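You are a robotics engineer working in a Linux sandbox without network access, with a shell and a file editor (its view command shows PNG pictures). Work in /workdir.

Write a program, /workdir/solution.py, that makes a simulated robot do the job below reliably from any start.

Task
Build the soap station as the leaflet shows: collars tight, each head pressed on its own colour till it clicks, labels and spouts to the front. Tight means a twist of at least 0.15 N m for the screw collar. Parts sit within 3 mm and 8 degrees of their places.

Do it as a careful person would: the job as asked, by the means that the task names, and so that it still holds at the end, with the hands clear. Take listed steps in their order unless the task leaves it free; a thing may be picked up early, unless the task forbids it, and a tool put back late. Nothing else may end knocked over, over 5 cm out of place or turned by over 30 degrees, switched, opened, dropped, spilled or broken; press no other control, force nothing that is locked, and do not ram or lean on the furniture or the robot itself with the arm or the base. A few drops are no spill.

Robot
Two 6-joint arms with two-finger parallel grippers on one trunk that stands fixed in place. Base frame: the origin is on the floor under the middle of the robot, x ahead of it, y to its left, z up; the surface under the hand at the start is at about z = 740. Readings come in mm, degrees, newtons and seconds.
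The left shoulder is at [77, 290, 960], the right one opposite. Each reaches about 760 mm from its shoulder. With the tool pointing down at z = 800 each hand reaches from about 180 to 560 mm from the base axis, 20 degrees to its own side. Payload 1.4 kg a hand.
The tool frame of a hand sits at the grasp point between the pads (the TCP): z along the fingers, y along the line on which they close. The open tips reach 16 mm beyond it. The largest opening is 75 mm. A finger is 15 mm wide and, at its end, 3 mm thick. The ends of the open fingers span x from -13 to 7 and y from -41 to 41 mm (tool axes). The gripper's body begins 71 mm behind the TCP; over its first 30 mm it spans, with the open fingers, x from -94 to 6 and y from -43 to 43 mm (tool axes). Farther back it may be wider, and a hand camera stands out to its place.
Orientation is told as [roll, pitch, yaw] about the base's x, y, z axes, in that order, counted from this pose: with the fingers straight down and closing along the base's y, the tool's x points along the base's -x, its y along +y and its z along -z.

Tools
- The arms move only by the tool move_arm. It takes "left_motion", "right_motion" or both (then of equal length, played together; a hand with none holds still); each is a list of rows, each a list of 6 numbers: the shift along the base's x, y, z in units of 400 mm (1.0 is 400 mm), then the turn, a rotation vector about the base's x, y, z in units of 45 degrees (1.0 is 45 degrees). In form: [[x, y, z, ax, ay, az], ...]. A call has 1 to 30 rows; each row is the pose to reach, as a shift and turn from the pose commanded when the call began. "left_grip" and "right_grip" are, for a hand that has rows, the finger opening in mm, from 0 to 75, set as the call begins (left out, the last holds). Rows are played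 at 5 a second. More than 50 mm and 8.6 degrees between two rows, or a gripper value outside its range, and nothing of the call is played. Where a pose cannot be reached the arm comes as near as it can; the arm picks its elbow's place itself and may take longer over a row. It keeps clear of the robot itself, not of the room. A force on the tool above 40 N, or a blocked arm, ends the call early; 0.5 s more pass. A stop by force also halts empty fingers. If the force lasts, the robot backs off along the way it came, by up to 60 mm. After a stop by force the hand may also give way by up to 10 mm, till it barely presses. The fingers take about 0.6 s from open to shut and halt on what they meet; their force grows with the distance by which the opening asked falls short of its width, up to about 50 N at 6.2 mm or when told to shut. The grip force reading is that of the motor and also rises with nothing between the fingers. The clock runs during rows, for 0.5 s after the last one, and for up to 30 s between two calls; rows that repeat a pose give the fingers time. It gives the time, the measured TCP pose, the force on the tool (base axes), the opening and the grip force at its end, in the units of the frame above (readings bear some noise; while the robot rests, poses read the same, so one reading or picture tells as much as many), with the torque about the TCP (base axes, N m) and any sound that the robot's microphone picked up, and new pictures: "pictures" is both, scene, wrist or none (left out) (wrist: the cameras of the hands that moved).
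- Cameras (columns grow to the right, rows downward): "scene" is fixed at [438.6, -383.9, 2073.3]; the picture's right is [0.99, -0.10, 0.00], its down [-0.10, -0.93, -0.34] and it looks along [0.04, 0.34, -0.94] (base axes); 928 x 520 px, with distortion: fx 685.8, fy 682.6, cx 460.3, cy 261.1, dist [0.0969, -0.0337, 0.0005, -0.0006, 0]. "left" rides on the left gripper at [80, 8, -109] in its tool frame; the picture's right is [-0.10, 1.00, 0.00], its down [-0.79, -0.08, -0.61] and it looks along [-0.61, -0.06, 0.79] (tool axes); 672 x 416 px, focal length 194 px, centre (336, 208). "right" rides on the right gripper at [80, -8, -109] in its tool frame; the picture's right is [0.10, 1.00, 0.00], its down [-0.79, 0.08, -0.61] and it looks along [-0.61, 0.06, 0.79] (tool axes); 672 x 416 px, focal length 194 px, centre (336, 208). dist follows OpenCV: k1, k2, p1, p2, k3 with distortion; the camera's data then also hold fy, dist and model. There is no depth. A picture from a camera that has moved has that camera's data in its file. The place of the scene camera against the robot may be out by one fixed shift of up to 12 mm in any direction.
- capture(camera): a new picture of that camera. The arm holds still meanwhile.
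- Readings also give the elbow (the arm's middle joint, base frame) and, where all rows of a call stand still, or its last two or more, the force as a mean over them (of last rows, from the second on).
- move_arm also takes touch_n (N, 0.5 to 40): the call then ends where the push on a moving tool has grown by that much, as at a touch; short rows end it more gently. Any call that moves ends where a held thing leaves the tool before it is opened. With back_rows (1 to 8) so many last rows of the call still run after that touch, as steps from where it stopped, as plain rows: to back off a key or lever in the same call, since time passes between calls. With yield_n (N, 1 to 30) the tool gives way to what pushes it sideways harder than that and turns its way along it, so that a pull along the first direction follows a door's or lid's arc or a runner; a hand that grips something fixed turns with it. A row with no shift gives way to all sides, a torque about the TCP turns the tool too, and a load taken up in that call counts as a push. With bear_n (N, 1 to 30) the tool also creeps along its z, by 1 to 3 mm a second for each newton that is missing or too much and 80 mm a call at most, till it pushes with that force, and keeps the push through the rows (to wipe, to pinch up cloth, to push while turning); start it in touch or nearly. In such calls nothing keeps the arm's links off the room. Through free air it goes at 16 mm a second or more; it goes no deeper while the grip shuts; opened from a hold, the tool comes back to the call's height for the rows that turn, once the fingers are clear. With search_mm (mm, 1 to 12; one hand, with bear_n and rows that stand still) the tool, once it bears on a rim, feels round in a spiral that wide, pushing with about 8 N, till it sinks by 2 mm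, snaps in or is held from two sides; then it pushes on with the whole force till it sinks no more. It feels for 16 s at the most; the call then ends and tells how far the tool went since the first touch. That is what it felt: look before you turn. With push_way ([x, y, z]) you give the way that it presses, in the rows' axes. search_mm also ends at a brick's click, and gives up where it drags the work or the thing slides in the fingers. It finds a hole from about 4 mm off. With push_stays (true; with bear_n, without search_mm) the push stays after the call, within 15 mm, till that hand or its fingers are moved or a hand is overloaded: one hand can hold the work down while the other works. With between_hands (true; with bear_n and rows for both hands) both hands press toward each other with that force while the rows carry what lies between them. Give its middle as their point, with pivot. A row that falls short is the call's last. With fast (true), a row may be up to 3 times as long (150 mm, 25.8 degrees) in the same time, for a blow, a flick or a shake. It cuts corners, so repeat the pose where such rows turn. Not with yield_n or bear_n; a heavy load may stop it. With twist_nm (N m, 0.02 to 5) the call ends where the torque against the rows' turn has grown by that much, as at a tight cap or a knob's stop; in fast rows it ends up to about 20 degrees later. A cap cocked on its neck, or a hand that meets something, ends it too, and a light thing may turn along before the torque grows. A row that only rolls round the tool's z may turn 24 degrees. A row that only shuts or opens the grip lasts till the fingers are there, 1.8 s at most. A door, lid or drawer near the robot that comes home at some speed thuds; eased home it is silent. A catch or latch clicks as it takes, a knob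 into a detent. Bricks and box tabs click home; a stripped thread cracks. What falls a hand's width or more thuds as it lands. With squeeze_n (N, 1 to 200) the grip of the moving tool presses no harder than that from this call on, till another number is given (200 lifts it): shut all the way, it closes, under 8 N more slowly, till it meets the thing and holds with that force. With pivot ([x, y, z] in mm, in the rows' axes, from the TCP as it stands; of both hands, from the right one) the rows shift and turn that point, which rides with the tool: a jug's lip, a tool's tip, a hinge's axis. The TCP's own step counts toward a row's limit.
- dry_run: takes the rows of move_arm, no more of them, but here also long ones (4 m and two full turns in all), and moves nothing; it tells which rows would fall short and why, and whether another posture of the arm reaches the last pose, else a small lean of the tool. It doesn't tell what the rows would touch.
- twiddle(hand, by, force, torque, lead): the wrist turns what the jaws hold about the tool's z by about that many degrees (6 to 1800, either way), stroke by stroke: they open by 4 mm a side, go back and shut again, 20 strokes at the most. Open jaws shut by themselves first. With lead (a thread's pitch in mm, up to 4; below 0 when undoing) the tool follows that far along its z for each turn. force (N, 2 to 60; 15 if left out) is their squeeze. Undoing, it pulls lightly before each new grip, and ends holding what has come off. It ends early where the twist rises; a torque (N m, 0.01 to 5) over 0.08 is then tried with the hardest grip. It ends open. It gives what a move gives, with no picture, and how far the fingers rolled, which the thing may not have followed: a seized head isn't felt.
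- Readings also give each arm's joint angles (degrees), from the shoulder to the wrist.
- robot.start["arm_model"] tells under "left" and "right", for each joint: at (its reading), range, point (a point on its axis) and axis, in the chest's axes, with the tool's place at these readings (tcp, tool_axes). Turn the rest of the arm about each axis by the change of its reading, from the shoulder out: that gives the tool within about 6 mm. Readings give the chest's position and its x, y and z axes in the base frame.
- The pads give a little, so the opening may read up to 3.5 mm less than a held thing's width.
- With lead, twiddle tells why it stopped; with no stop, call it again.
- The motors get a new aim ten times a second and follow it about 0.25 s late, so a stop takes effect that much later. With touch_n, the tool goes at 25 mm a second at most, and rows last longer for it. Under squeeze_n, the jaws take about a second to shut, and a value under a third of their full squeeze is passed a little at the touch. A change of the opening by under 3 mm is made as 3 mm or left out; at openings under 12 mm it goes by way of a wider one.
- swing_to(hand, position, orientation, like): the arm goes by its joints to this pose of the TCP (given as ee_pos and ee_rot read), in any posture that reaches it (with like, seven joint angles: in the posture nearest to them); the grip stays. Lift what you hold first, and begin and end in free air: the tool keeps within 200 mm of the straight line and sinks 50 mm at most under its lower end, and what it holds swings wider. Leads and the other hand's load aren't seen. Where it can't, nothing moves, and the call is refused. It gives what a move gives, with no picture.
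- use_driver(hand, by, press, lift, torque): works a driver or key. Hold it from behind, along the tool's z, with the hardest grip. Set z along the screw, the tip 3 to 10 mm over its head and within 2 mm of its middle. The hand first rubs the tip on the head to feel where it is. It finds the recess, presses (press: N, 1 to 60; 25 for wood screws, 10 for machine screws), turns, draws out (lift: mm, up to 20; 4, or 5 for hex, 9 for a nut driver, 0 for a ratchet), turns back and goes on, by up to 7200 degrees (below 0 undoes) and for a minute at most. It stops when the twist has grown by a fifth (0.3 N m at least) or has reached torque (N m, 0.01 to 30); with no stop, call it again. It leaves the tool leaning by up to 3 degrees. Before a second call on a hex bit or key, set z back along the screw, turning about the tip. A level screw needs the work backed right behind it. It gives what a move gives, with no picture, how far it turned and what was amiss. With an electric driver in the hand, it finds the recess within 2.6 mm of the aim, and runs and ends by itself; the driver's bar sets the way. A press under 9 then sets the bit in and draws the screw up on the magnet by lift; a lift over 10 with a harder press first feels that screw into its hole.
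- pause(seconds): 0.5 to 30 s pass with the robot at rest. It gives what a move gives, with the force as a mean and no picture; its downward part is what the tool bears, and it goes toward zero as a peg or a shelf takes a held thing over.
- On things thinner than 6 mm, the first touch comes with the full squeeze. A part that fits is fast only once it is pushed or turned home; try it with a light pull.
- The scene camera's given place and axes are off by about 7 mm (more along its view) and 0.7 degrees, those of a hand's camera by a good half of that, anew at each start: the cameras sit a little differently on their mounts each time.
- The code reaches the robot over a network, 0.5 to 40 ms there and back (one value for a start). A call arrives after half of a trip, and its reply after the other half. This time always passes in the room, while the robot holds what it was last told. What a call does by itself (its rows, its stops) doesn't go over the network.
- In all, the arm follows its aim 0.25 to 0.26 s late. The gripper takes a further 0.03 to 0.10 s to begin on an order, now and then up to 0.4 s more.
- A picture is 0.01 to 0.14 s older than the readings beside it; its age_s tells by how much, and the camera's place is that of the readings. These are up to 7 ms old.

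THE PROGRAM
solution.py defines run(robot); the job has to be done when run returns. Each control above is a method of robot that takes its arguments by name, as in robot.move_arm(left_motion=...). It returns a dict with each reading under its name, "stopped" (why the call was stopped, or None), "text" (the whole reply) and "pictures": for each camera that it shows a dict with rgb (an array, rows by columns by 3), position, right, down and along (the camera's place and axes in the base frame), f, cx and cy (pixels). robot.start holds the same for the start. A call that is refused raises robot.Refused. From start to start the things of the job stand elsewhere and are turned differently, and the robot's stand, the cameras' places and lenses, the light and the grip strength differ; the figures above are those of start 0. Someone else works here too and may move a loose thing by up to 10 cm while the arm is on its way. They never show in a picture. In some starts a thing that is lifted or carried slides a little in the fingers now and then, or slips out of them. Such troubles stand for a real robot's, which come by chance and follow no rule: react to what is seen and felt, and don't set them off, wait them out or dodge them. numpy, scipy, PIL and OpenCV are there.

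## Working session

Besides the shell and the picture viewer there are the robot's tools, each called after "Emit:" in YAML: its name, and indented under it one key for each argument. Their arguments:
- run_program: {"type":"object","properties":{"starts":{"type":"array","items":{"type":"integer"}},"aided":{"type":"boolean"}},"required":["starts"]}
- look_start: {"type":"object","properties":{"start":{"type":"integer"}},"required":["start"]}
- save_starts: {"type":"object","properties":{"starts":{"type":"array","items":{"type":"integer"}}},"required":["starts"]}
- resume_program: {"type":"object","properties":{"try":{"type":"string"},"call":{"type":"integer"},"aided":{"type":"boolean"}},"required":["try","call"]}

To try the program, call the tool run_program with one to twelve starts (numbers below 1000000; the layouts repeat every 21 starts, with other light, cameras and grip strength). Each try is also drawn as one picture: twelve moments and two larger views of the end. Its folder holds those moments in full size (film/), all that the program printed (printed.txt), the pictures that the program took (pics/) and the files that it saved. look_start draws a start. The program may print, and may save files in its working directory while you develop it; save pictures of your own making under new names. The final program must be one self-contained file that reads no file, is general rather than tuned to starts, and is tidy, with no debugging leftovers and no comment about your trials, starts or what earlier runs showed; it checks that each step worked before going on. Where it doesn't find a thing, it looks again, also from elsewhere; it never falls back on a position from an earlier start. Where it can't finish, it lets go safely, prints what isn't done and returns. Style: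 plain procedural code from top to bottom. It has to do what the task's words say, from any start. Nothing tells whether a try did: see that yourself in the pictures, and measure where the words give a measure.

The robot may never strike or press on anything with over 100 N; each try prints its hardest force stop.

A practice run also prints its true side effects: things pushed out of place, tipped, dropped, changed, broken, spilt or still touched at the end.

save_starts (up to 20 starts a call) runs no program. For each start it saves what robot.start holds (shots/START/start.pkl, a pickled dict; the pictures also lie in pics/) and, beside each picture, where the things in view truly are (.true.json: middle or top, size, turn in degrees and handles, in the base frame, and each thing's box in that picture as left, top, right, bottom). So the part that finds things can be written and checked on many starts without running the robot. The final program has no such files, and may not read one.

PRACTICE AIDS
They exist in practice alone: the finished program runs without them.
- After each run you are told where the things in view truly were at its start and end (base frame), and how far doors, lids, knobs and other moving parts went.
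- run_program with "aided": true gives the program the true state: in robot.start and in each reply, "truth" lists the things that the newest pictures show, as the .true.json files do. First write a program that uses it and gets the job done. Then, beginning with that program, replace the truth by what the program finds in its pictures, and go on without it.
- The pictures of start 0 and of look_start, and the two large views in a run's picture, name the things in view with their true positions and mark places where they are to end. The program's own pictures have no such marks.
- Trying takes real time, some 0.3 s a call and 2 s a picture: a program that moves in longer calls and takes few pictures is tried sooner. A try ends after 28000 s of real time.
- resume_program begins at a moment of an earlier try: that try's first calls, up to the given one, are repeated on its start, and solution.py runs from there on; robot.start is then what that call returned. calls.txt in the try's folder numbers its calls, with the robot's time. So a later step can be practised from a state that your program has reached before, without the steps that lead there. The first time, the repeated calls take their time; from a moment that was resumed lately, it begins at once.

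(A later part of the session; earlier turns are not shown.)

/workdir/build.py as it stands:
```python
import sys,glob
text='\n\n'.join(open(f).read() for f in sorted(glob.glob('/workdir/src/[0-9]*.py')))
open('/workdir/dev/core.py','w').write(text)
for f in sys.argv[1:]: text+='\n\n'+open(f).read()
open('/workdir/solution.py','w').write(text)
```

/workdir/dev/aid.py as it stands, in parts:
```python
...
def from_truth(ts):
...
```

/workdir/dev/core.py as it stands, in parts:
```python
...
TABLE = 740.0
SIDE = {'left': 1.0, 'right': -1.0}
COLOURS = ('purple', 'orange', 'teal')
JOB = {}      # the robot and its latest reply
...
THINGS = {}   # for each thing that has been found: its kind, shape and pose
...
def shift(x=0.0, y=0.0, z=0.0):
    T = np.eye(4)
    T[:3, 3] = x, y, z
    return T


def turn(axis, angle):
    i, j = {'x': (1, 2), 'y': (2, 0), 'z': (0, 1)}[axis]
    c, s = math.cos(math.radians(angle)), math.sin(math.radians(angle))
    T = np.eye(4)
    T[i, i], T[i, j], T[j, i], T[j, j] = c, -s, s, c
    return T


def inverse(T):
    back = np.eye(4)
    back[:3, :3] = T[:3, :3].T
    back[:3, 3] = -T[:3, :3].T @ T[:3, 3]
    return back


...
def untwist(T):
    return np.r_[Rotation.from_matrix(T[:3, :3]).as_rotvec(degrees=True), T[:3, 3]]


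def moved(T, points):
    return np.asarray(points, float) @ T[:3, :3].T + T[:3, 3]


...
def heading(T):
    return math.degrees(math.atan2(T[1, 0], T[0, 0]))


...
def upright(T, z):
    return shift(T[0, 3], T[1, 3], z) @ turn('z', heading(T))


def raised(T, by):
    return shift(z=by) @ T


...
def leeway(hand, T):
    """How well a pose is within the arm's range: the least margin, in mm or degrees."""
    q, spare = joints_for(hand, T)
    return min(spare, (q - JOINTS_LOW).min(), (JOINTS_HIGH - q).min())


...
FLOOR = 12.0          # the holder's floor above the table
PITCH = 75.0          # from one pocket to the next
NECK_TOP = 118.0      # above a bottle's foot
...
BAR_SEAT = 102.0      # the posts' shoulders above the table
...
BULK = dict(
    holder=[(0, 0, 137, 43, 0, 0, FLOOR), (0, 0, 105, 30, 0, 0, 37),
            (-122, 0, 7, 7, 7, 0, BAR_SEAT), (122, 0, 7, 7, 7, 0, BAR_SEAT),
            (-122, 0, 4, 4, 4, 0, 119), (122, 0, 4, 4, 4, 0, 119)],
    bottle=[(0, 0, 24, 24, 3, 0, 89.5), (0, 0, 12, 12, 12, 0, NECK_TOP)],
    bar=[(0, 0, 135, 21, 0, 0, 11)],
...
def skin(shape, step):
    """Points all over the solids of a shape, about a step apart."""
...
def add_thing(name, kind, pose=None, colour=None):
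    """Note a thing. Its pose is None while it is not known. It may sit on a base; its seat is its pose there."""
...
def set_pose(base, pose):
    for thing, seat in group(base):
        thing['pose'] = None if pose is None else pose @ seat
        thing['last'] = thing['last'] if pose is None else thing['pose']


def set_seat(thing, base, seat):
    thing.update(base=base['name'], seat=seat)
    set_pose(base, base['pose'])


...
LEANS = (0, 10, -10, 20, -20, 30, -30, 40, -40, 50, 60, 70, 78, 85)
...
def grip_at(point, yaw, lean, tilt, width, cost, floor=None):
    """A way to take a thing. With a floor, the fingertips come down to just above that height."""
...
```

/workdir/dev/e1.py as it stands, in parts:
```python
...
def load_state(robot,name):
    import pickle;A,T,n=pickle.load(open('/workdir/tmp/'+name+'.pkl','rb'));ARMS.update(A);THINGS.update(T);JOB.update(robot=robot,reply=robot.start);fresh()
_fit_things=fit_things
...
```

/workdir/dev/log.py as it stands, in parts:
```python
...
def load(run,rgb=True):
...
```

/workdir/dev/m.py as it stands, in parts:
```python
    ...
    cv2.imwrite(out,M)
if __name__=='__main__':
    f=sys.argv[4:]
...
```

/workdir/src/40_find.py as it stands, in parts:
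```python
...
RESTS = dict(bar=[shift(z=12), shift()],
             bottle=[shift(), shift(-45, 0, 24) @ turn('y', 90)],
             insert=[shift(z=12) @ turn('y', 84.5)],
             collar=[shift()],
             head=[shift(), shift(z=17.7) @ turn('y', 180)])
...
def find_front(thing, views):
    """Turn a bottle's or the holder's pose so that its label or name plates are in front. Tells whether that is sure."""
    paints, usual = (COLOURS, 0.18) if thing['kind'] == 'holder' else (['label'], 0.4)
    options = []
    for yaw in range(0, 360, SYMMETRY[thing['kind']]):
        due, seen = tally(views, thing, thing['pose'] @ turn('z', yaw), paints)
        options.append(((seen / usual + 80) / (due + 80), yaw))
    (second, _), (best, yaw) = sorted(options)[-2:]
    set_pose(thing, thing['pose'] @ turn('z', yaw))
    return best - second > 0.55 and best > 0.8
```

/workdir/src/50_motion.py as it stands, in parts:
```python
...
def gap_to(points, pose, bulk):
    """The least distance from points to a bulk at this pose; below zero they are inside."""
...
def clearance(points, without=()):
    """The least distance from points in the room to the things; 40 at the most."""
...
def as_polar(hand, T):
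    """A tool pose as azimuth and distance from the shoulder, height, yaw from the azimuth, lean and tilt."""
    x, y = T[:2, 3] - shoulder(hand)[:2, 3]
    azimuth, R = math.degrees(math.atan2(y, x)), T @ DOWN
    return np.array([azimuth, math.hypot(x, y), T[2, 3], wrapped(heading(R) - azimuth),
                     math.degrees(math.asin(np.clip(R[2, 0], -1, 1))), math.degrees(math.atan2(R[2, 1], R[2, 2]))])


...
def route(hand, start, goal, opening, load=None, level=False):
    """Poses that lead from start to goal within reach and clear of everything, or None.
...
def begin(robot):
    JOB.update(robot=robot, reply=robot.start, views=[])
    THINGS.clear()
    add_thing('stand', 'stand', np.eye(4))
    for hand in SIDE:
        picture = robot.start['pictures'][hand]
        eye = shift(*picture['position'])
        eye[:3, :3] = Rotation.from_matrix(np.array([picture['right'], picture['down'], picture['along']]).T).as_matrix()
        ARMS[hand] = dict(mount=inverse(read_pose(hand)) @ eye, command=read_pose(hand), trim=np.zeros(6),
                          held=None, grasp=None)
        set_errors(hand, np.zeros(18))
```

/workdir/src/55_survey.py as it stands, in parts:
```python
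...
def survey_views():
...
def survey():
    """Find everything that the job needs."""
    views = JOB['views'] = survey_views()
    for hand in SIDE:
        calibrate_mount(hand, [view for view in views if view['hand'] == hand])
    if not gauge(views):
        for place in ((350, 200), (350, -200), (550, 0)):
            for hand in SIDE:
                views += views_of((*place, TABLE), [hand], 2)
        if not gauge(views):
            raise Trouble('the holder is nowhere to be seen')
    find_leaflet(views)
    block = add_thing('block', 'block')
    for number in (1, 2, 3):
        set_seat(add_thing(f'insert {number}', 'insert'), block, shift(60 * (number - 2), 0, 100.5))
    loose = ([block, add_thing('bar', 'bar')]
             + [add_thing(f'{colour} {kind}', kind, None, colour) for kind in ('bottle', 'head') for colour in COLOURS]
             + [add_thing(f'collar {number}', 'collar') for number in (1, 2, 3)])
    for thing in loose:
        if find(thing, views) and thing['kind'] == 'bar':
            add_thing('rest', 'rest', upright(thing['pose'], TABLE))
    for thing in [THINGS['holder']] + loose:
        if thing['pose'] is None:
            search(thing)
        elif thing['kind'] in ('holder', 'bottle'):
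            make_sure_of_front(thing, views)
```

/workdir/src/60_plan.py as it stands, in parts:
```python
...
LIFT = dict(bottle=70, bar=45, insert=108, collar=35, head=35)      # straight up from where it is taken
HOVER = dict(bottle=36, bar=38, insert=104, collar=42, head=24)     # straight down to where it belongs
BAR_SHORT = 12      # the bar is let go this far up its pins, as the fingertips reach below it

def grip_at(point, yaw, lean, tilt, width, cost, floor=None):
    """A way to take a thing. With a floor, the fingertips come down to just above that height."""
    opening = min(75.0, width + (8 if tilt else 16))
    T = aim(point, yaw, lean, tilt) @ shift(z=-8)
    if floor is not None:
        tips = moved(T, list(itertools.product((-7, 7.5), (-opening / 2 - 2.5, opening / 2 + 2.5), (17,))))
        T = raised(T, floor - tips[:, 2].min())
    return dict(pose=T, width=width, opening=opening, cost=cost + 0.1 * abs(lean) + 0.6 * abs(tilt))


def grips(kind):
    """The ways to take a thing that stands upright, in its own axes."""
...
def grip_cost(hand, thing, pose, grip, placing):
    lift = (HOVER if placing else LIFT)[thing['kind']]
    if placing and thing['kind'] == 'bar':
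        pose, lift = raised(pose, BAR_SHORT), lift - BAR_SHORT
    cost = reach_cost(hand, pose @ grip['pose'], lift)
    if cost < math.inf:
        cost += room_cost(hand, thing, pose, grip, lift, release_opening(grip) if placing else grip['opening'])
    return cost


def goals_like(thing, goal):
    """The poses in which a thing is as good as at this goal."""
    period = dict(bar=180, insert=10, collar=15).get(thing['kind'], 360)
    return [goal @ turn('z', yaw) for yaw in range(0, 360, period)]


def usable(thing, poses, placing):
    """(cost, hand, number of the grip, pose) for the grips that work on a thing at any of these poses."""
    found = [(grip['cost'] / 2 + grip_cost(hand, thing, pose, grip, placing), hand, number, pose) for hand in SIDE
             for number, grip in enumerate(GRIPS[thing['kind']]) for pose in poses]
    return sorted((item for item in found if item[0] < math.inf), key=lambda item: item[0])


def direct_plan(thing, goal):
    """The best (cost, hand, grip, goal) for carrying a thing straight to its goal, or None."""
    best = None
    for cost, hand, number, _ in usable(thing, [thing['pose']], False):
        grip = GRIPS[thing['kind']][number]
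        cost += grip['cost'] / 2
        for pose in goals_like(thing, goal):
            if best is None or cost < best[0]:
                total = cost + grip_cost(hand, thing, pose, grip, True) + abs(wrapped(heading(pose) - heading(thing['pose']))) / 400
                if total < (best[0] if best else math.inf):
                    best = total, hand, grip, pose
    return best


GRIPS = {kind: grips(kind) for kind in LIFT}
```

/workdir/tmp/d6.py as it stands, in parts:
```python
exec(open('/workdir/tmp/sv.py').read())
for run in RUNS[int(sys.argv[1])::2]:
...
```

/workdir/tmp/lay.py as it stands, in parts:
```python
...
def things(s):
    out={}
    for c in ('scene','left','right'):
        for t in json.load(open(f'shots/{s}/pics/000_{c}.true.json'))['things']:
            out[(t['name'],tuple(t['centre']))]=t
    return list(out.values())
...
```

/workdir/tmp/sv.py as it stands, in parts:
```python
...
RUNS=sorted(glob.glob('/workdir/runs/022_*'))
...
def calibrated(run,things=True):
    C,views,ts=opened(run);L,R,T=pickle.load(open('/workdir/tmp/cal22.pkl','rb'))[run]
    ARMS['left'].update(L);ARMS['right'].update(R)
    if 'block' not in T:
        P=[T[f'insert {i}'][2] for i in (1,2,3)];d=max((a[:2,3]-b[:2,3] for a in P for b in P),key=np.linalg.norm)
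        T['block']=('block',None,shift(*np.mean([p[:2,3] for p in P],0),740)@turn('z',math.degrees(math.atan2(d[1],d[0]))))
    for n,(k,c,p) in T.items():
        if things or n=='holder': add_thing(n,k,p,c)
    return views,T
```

```bash
cd /workdir && sed -i 's/return best - second > 0.55 and best > 0.8/return second < max(best - 0.55, 0.15 * best)/' src/40_find.py && python - <<'EOF'
s=open('src/60_plan.py').read()
a=s.index('HOVER =');b=s.index('def grip_at')
s=s[:a]+'''HOVER = dict(bottle=36, bar=42, insert=104, collar=60, head=40)     # where it is lined up, above its seat
ENTRY = dict(bottle=27, bar=31, insert=32, collar=32, head=13)      # just short of the narrow part of the way
SHORT = dict(bottle=0, bar=7, insert=0, collar=10, head=0)          # where it is let go


'''+s[b:]
s=s.replace('''    lift = (HOVER if placing else LIFT)[thing['kind']]
    if placing and thing['kind'] == 'bar':
        pose, lift = raised(pose, BAR_SHORT), lift - BAR_SHORT
''','''    """How awkward a grip is for taking a thing at this pose or for placing it there; infinite if it can't be used."""
    lift = LIFT[thing['kind']]
    if placing:
        pose, lift = raised(pose, SHORT[thing['kind']]), HOVER[thing['kind']] - SHORT[thing['kind']]
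''')
a=s.index('def usable');
s=s[:a]+'''def usable(thing, poses, placing):
    """(cost, hand, number of the grip, pose) for the grips that work on a thing at any of these poses, best first."""
    found, costs = [], {}
    for hand, (number, grip), pose in itertools.product(SIDE, enumerate(GRIPS[thing['kind']]), poses):
        key = hand, grip['width'], (np.round(pose @ grip['pose'], 3) + 0.0).tobytes()
        if key not in costs:
            costs[key] = grip['cost'] / 2 + grip_cost(hand, thing, pose, grip, placing)
        if costs[key] < math.inf:
            found.append((costs[key] + TRIED.get((thing['name'], hand, number), 0), hand, number, pose))
    return sorted(found, key=lambda item: item[0])


def carries(thing, takes, puts):
    """The plans that join a way of taking a thing to a way of putting it, best first."""
    ends = {}
    for cost, hand, number, goal in puts:
        ends.setdefault((hand, number), []).append((cost, goal))
    plans = [dict(cost=cost + more + np.linalg.norm(untwist(inverse(start) @ goal)[:3]) / 400, hand=hand, number=number,
                  grip=GRIPS[thing['kind']][number], start=start, goal=goal)
             for cost, hand, number, start in takes for more, goal in ends.get((hand, number), ())]
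    return sorted(plans, key=lambda plan: plan['cost'])


def has_way(thing, plan):
    kind, grip = thing['kind'], plan['grip']['pose']
    thing['hand'] = plan['hand']
    way = route(plan['hand'], raised(plan['start'] @ grip, LIFT[kind]), raised(plan['goal'] @ grip, HOVER[kind]),
                plan['grip']['width'], moved(inverse(grip), skin(thing['shape'], 9)), kind in ('bottle', 'bar'))
    thing['hand'] = None
    return way is not None


def first_with_way(thing, plans):
    return next((plan for plan in plans[:3] + plans[3:40:9] if has_way(thing, plan)), None)


def free_spots(thing):
    """Places among the things, and so on the table, where this one has room."""
    known = np.array([other['last'][:2, 3] for other in THINGS.values() if other['kind'] not in ('stand', 'leaflet')])
    sides = ConvexHull(np.vstack([known, JOB['places']])).equations
    spots = []
    for x, y in itertools.product(range(260, 640, 20), range(-440, 441, 20)):
        if (sides @ (x, y, 1)).max() < 10:
            room = min(gap_to(np.array([(x, y, TABLE + z) for z in (5, 110)]), other['pose'], BULK[other['kind']])
                       for other in THINGS.values() if other is not thing and other['pose'] is not None)
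            spots.append((min(room, 110) - abs(math.hypot(x - 60, abs(y) - 300) - 380) / 8, x, y))
    chosen = []
    for _, x, y in sorted(spots, reverse=True):
        if all(math.dist((x, y), other) > 90 for other in chosen):
            chosen.append((x, y))
    return chosen[:6]


def plan_relay(thing, takes, puts):
    """The best plan for setting a thing down on the table such that it can then be carried to its goal, or None."""
    body, best = skin(thing['shape'], 9), None
    for x, y in free_spots(thing):
        poses = [shift(x, y, TABLE) @ turn('z', yaw) @ RESTS[thing['kind']][-(thing['kind'] == 'bar')] for yaw in range(0, 360, 30)]
        poses = [pose for pose in poses if clearance(moved(pose, body), [thing['name']]) > 15]
        onward = {id(plan['start']): plan['cost'] for plan in carries(thing, usable(thing, poses, False), puts)[::-1]}
        plans = [dict(plan, cost=plan['cost'] + onward[id(plan['goal'])], relay=True)
                 for plan in carries(thing, takes, usable(thing, poses, False)) if id(plan['goal']) in onward]
        plan = first_with_way(thing, sorted(plans, key=lambda plan: plan['cost']))
        if plan and (best is None or plan['cost'] < best['cost']):
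            best = plan
        if best and best['cost'] < takes[0][0] + puts[0][0] + 6:
            break
    return best


def plan_carry(thing, goal):
    """How to bring a thing to its goal: straight there or, where that is awkward, first to a better place."""
    takes, puts = usable(thing, [thing['pose']], False), usable(thing, goals_like(thing, goal), True)
    if not takes or not puts:
        return None
    plan = first_with_way(thing, carries(thing, takes, puts))
    if plan is None or (plan['cost'] > takes[0][0] + puts[0][0] + 15 and thing['kind'] != 'insert'):
        relay = plan_relay(thing, takes, puts)
        if relay and (plan is None or relay['cost'] + 8 < plan['cost']):
            return relay
    return plan


GRIPS = {kind: grips(kind) for kind in LIFT}
TRIED = {}    # added costs for the grips that have gone wrong
'''
open('src/60_plan.py','w').write(s)
s=open('src/55_survey.py').read()
s+="    JOB['places'] = [thing['pose'][:2, 3] for thing in loose]\n"
s=s.replace("views = JOB['views'] = survey_views()","views = survey_views()")
open('src/55_survey.py','w').write(s)
s=open('src/50_motion.py').read()
s=s.replace("reply=robot.start, views=[])","reply=robot.start)")
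open('src/50_motion.py','w').write(s)
EOF
cat > src/70_job.py <<'EOF'
# ---------------------------------------------------------------- taking and putting
SEATS = dict(bottle=FLOOR, bar=BAR_SEAT, insert=FLOOR + NECK_TOP, collar=118.0, head=152.0)
EOF
python build.py; cat > tmp/pl.py <<'EOF'
exec(open('/workdir/tmp/sv.py').read())
def setup(s):
    st=pickle.load(open(f'/workdir/shots/{s}/start.pkl','rb'));begin(types.SimpleNamespace(start=st))
    ts=[]
    for t in lay.things(s)+(lay.things(s+21) if s+21<40 else [])+[t for r in RUNS if int(r.split('start')[1])%21==s for t in load(r,False)[0][3]['truth']]:
        if not any(u['name']==t['name'] and np.linalg.norm(np.subtract(u['centre'],t['centre']))<8 for u in ts): ts.append(t)
    from_truth(ts);P=[THINGS[f'insert {i}']['pose'] for i in (1,2,3) if f'insert {i}' in THINGS]
    if 'block' not in THINGS:
        d=max((a[:2,3]-b[:2,3] for a in P for b in P),key=np.linalg.norm);add_thing('block','block',shift(*np.mean([p[:2,3] for p in P],0),740)@turn('z',math.degrees(math.atan2(d[1],d[0]))))
    add_thing('rest','rest',upright(THINGS['bar']['pose'],TABLE));JOB['places']=[t['pose'][:2,3] for t in THINGS.values() if t['kind']!='stand']
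    L={0:(776,190,-52),2:(792,52,-80),3:(756,-124,-84),5:(776,92,-88),7:(772,40,-96),9:(724,-48,-88),14:(784,228,-100),16:(696,-272,-92),17:(784,172,-84),18:(706,212,-44),19:(680,276,-40)}
    if s in L: add_thing('leaflet','leaflet',shift(*L[s][:2],740)@turn('z',L[s][2]))
if __name__=='__main__':
  for s in (range(int(sys.argv[1]),21,2) if len(sys.argv)<3 else map(int,sys.argv[2:])):
    setup(s);H=THINGS['holder'];t0=time.time();out=''
    order=sorted(range(3),key=lambda i:-np.linalg.norm(moved(H['pose'],((i-1)*PITCH,0,0))[:2]))
    steps=[(COLOURS[i]+' bottle',i) for i in order]+[('bar',1)]+[(f'{k} {n+1}',i) for k in('insert','collar') for n,i in enumerate(order)]+[(COLOURS[i]+' head',i) for i in order]
    for name,i in steps:
        if name not in THINGS: out+=' ?';continue
        th=THINGS[name];seat=shift((i-1)*PITCH,0,SEATS[th['kind']])
        for k in range(3):
            p=plan_carry(th,H['pose']@seat)
            if p is None: out+=f' {name}:NONE';break
            a=as_polar(p['hand'],p['goal']@p['grip']['pose'])
            out+=f" {th['kind'][:2]}{p['hand'][0].upper()}{'*RELAY' if p.get('relay') else ''}{'n' if p['grip']['width']==24 else ''}:{p['cost']:.0f}/{a[4]:.0f}"+(f"t{a[5]:.0f}" if abs(a[5])>1 else '')
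            if not p.get('relay'): seat=inverse(H['pose'])@p['goal'];break
            set_pose(th,p['goal'])
        set_seat(th,H,seat)
    print(s,out,round(time.time()-t0),'s',flush=True)
EOF
export OMP_NUM_THREADS=1 OPENBLAS_NUM_THREADS=1; (timeout 550 python tmp/pl.py 0 > tmp/o0.txt 2>&1 & timeout 550 python tmp/pl.py 1 > tmp/o1.txt 2>&1; wait); cat tmp/o0.txt tmp/o1.txt
```

```text
0  boL:4/40 boL:2/20 boR:0/0 baL:15/30 inL:23/70 inR:23/78 inR:24/85 coR:10/40 coR:3/20 coR:5/40 heL*RELAY:20/-30 heR:4/20 heL:16/-40 heR:2/20 22 s
2  boLn:9/30 boL:1/10 boLn:10/50 baR:23/50 inR:20/40 inR:20/40 inR:19/30 coR:4/-20 coR:4/30 coR:3/20 heL*RELAY:8/40 heR:2/20 heL:8/0 heL:8/-20 21 s
4  boL:3/-10 boL:1/10 boL:1/0 baL:14/20 inR:20/40 inR:19/30 inR:19/30 coL:1/0 coR:4/30 coR:3/20 heL:1/10 heL:1/10 heL:2/20 17 s
6  boL:3/10 boL:0/0 boLn:9/40 bar:NONE inR:19/30 inR:20/40 inR:20/40 coL:3/20 coL:5/40 coR:4/30 heL:3/30 heL:5/40 heL:2/20 22 s
8  boL:6/60 boL:3/30 boLn:9/40 baL:20/50 inR:20/40 inR:20/40 inR:21/50 coR:4/30 coR:3/20 coR:3/-10 heL:4/30 heL:3/30 heL:4/40 13 s
10  boL:1/0 boL:2/20 boLn:11/50 bar:NONE inR:21/50 inR:20/40 inR:20/40 coL:3/20 coR:4/30 coR:3/20 heL:3/10 heL:2/20 heL*RELAY:6/0 heL:4/30 26 s
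12  boL:14/-10 boRn:8/-20 boL:5/10 baR:26/50 inR:21/40 inR:19/30 inR:20/40 coR:5/40 coR:3/20 coR:4/30 heL:2/20 heL*RELAY:7/0 heL:4/40 heL:13/50 14 s
14  boLn:7/20 boL:4/40 boL:1/0 bar:NONE inR:22/60 inR:21/50 inR:20/40 coL:4/-20 coL:2/10 coL:3/20 heL:7/-20 heL:6/0 heL:6/-10 25 s
16  boL:6/60 boR:0/0 boLn:10/50 baR:12/0 inR:19/30 inR:20/40 inR:20/40 coR:1/0 coR:1/0 coR:2/10 heR:3/30 heR:2/20 heR:4/10 19 s
18  boL:4/20 boL:1/10 boL:0/0 baL:15/30 inR:23/78 inR:23/78 inR:23/78 coR:5/40 coR:5/40 coR:5/40 heL:11/-30 heL:6/-20 heL:14/50 14 s
20  boL*RELAY:5/0 boL:5/40 boL:5/-20 boL:3/30 baR:31/50 inR:20/40 inR:20/40 inR:20/40 coR:2/10 coR:4/30 coR:3/20 heL:6/40 heL:3/30 heL:4/30 17 s
1  boL:0/0 boL:5/40 boLn:16/50 baL:14/20 inR:21/50 inR:20/40 inR:20/40 coL:5/40 coL:2/-10 coR:3/20 heL:16/50 heL:13/-10 heL:2/20 15 s
3  boLn:7/-10 boL:5/50 boL*RELAY:4/30 boR:1/0 baR:18/40 inR:20/40 inR:20/40 inR:20/40 coR:4/30 coR:3/20 coR:2/10 heL:2/20 heL*RELAY:6/10 heL:3/30 heL*RELAY:8/0 heL:4/30 30 s
5  boL:5/50 boL:6/60 boL:6/10 bar:NONE inR:20/40 inR:21/50 inR:20/40 coL:4/30 coL:5/40 coR:5/40 heL:4/40 heL:14/0 heL:3/20 45 s
7  boLn:7/20 boLn:15/78 boL*RELAY:5/40 boL:1/10 bar:NONE inR:21/50 inR:21/50 inR:21/50 coR:3/20 coR:5/40 coR:4/30 heL:3/30 heL:2/10 heL:2/20 19 s
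9  boL:4/40 boL:3/20 boL:3/30 baR:14/20 inR:20/40 inR:20/40 inR:19/30 coR:1/0 coR:1/0 coR:1/0 heL*RELAY:15/-10 heR:11/50 heR:4/40 heR:3/30 26 s
11  boL:7/20 boL:4/30 boLn:7/20 baL:16/-30 inR:20/40 inR:19/30 inR:18/20 coL:3/20 coR:10/-10 coR:3/20 heL:6/20 heL:2/20 heL:3/30 15 s
13  boL*RELAY:8/60 boL:1/10 boL:4/30 boL:6/0 baL:16/40 inR:21/50 inR:21/50 inR:22/50 coL:5/40 coR:4/30 coR:3/20 heL:2/20 heL:2/20 heL:3/20 18 s
15  boR:1/10 boL*RELAY:6/40 boL:1/10 boL:3/30 bar:NONE inR:18/20 inR:20/40 inR:19/30 coR:3/20 coR:4/30 coR:3/20 heR:5/30 heL:4/20 heR:3/20 37 s
17  boL:0/0 boL*RELAY:6/50 boL:1/0 boLn:8/30 baL:26/50 inR:21/50 inR:20/40 inR:19/30 coL:2/10 coL:4/30 coR:4/30 heL*RELAY:4/0 heL:2/20 heL:2/20 heL:3/30 23 s
19  boLn:7/10 boL:0/0 boL:0/0 baL:14/20 inL:23/78 inR:27/85 inR:24/85 coR:4/30 coR:3/20 coR:3/20 heL:4/-30 heL:3/0 heL:0/0 19 s
```

```bash
cd /workdir && cat > tmp/pb.py <<'EOF'
__name__='x';exec(open('/workdir/tmp/pl.py').read())
SHORT['bar']=12
GRIPS['bar']=[grip_at((x, 0, 0), yaw, lean, tilt, 42, abs(x) / 4, -8.5 if tilt else -5)|dict(p=(x,yaw,lean,tilt)) for x in (0, -20, 20,-40,40)
                for yaw in (0, 180) for lean in LEANS[:12] for tilt in (0, -5, 5, -9, 9, -13, 13, -16, 16, -19, 19)]
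for s in range(int(sys.argv[1]),21,2):
    setup(s);H=THINGS['holder'];th=THINGS['bar']
    for i,c in enumerate(COLOURS): set_seat(THINGS[c+' bottle'],H,shift((i-1)*75,0,12))
    takes,puts=usable(th,[th['pose']],False),usable(th,goals_like(th,H['pose']@shift(z=102)),True)
    f=lambda l:' '.join(f"{c:.0f}{h[0]}{GRIPS['bar'][n]['p']}" for c,h,n,_ in l[:2]).replace(', ',',')
    P=carries(th,takes,puts)
    print(s,len(takes),f(takes),'| put',len(puts),f(puts),'| both',*[f"{p['cost']:.0f}{p['hand'][0]}{p['grip']['p']}".replace(', ',',') for p in P[:2]],flush=True)
EOF
export OMP_NUM_THREADS=1 OPENBLAS_NUM_THREADS=1; (timeout 550 python tmp/pb.py 0 > tmp/o0.txt 2>&1 & timeout 550 python tmp/pb.py 1 > tmp/o1.txt 2>&1; wait); cat tmp/o0.txt tmp/o1.txt | sort -n
```

```text
0 216 0l(0,0,10,0) 1l(0,0,20,0) | put 836 3r(0,0,10,0) 3r(0,180,10,0) | both 6l(0,0,30,0) 7l(0,0,40,0)
1 344 1l(0,0,20,0) 1l(0,180,-20,0) | put 1156 3l(0,0,0,0) 3l(0,180,0,0) | both 5l(0,0,20,0) 6l(0,180,0,0)
2 84 6l(0,180,-10,-16) 6l(0,180,-30,-13) | put 820 4l(0,0,20,0) 4l(0,180,20,0) | both 14r(0,180,50,0) 15r(20,180,50,0)
3 194 3r(0,0,-30,0) 4r(0,180,40,-5) | put 1028 3r(0,0,10,0) 3r(0,180,10,0) | both 9r(0,180,40,0) 10r(0,180,50,0)
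4 257 1l(0,0,20,0) 2l(0,0,30,0) | put 1204 3l(0,0,0,0) 3l(0,180,0,0) | both 5l(0,0,20,0) 6l(0,0,30,0)
5 48 8l(0,180,-20,-13) 8l(0,180,-10,-16) | put 582 4l(0,0,20,0) 4l(0,180,20,0) | both 23l(-40,0,30,13) 24l(-40,0,40,9)
6 149 4l(0,180,-30,-5) 4l(0,0,30,9) | put 848 3l(0,0,10,0) 3l(0,180,10,0) | both 17l(0,0,40,5) 17l(-40,0,40,5)
7 0  | put 802 4l(0,0,10,0) 4l(0,180,10,0) | both
8 21 6l(0,0,50,0) 7l(0,0,40,9) | put 830 4r(0,0,20,0) 4r(0,180,20,0) | both 11l(0,0,50,0) 15l(-20,0,50,0)
9 331 1r(0,180,20,0) 2r(0,180,30,0) | put 1542 3r(0,0,0,0) 3r(0,0,0,0) | both 5r(0,180,20,0) 6r(0,180,30,0)
10 33 9l(0,180,-30,-13) 10l(0,180,-20,-16) | put 806 4l(0,0,20,0) 4l(0,180,20,0) | both 27l(-40,0,30,13) 28l(-40,180,-20,-13)
11 245 2l(0,180,-30,0) 3l(0,0,30,5) | put 1076 4l(0,0,20,0) 4l(0,180,20,0) | both 7l(0,180,-30,0) 8l(0,0,40,0)
12 99 5r(0,180,40,-9) 7l(0,0,40,9) | put 748 4l(0,0,20,0) 4l(0,180,20,0) | both 17r(0,180,50,0) 17r(40,180,40,-5)
13 106 2l(0,0,40,0) 3l(0,0,30,5) | put 1148 3l(0,0,10,0) 3l(0,180,10,0) | both 7l(0,0,40,0) 10l(0,0,50,0)
14 78 6l(0,180,0,-19) 6l(0,0,0,19) | put 1110 3l(0,0,0,0) 3l(0,180,0,0) | both 21l(0,0,0,19) 22l(0,0,10,19)
15 105 5r(0,180,40,-9) 5r(0,180,30,-13) | put 756 4r(0,0,20,0) 4r(0,180,20,0) | both 18r(0,180,40,-9) 19r(40,180,40,-5)
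16 430 0r(0,0,0,0) 0r(0,180,0,0) | put 1320 3r(0,0,0,0) 3r(0,180,0,0) | both 3r(0,0,0,0) 3r(0,180,0,0)
17 97 5l(0,0,40,9) 5l(0,0,30,13) | put 932 4l(0,0,10,0) 4l(0,180,10,0) | both 17l(0,0,50,0) 17l(-40,0,40,5)
18 94 2l(0,0,30,0) 2l(0,0,40,0) | put 378 3l(0,0,10,0) 3l(0,180,10,0) | both 6l(0,0,30,0) 7l(0,0,40,0)
19 132 1l(0,0,20,0) 2l(0,0,30,0) | put 1438 3r(0,0,0,0) 3r(0,180,0,0) | both 5l(0,0,20,0) 6l(0,0,30,0)
20 32 6r(0,180,40,-9) 7r(20,180,40,-9) | put 788 4r(0,0,10,0) 4r(0,180,10,0) | both 19r(40,180,40,-5) 19r(40,180,40,-9)
```

```bash
cd /workdir && cat > tmp/pb.py <<'EOF'
__name__='x';exec(open('/workdir/tmp/pl.py').read())
for s in range(21):
    setup(s);th=THINGS['bar'];P=th['pose'];out=''
    for tilt,skew,xs in ((0,0,(0,)),(14,0,(0,)),(19,0,(0,)),(14,0,(-40,40)),(0,15,(0,)),(0,28,(0,)),(14,15,(0,)),(14,28,(0,))):
        best=max((round(min(leeway(h,T),leeway(h,raised(T,45)))),-abs(lean),h[0],lean) for h in SIDE for yaw in(0,180) for lean in (0,10,20,30,40,50,-10,-20,-30) for a in(1,-1) for b in(1,-1) for x in xs
                 for T in [P@grip_at((x,0,0),yaw+a*skew,lean,b*tilt,42,0,-8.5)['pose']])
        out+=f" | {best[0]:3} {best[2]}{best[3]:3}"
    print(f'{s:2}',P[:2,3],round(heading(P)),out)
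EOF
python tmp/pb.py
```

```text
 0 [515. 106.] -63  |  60 l 30 |  74 l 30 |  71 l 30 |  73 l 40 |  70 l 40 |  71 l 30 |  75 l 30 |  74 l 30
 1 [552. 123.] -89  |  39 l 50 |  55 l 40 |  58 l 40 |  58 l 30 |  53 l 40 |  60 l 40 |  68 l 30 |  73 l 40
 2 [596.  44.] -101  |   7 r 50 |  50 r 50 |  54 r 50 |  58 r 50 |  36 r 50 |  52 r 50 |  55 r 50 |  61 l 50
 3 [570. -50.] -90  |  26 r 50 |  58 r 40 |  61 r 40 |  56 r 30 |  48 r 50 |  58 r 40 |  64 r 40 |  67 r 50
 4 [547.  98.] -81  |  51 l 40 |  65 l 30 |  68 l 30 |  64 l 40 |  58 l 40 |  66 l 40 |  72 l 40 |  73 l 40
 5 [627.  79.] -90  | -28 l 50 |  35 l 50 |  49 l 50 |  39 l 50 |  17 l 50 |  47 l 50 |  56 l 50 |  59 l 50
 6 [591.  80.] -92  |   1 l 50 |  52 l 40 |  58 l 40 |  51 l 40 |  45 l 50 |  52 l 50 |  62 l 40 |  65 l 50
 7 [675.  44.] -83  | -58 l 50 |  -2 l 50 |  15 l 50 |  10 l 50 | -19 l 50 |   5 l 50 |  22 l 50 |  34 l 50
 8 [620. -11.] -70  |  15 l 50 |  52 l 50 |  54 l 50 |  59 l 50 |  40 l 50 |  52 l 50 |  54 l 50 |  54 l 50
 9 [ 555. -154.] -100  |  46 r 40 |  60 r 30 |  63 r 30 |  64 r 30 |  56 r 40 |  63 r 40 |  71 r 30 |  72 r 30
10 [619.  35.] -93  | -32 r 50 |  28 l 50 |  48 l 50 |  36 r 50 |  10 l 50 |  39 l 50 |  55 l 50 |  58 l 50
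11 [558.  52.] -94  |  25 l 50 |  57 r 50 |  59 l 30 |  59 r 40 |  53 r 50 |  60 l 40 |  65 l 40 |  68 l 50
12 [591.   6.] -93  |   3 r 50 |  54 r 50 |  57 r 50 |  52 r 40 |  40 r 50 |  55 r 50 |  58 r 50 |  60 r 50
13 [582.  73.] -78  |  44 l 50 |  63 l 40 |  65 l 40 |  62 l 30 |  55 l 40 |  64 l 50 |  66 l 50 |  67 l 50
14 [627. 158.] -100  | -53 l  0 |   8 l 30 |  32 l 50 |  16 l 50 | -13 l 50 |  28 l 50 |  44 l 50 |  57 l 40
15 [592. -41.] -89  |   0 r 50 |  48 r 50 |  57 r 40 |  53 r 40 |  42 r 50 |  56 r 50 |  59 r 50 |  63 r 50
16 [ 543. -184.] -77  |  22 r  0 |  38 r-30 |  35 r-20 |  49 l 50 |  35 r 40 |  51 r 40 |  49 r 10 |  62 r 30
17 [598.  43.] -88  |   3 l 50 |  50 l 50 |  57 l 40 |  53 l 40 |  44 l 50 |  57 l 50 |  61 l 50 |  62 l 50
18 [609. 154.] -47  |  60 l 40 |  67 l 50 |  67 l 40 |  71 l 40 |  66 l 50 |  67 l 50 |  67 l 50 |  66 l 50
19 [575. 154.] -20  |  70 l 40 |  70 l 40 |  68 l 40 |  71 l 30 |  70 l 40 |  68 l 40 |  71 l 40 |  71 l 40
20 [612. -24.] -96  |  -2 r 50 |  52 r 50 |  56 r 50 |  51 r 50 |  35 r 50 |  54 r 50 |  57 r 50 |  59 r 50
```

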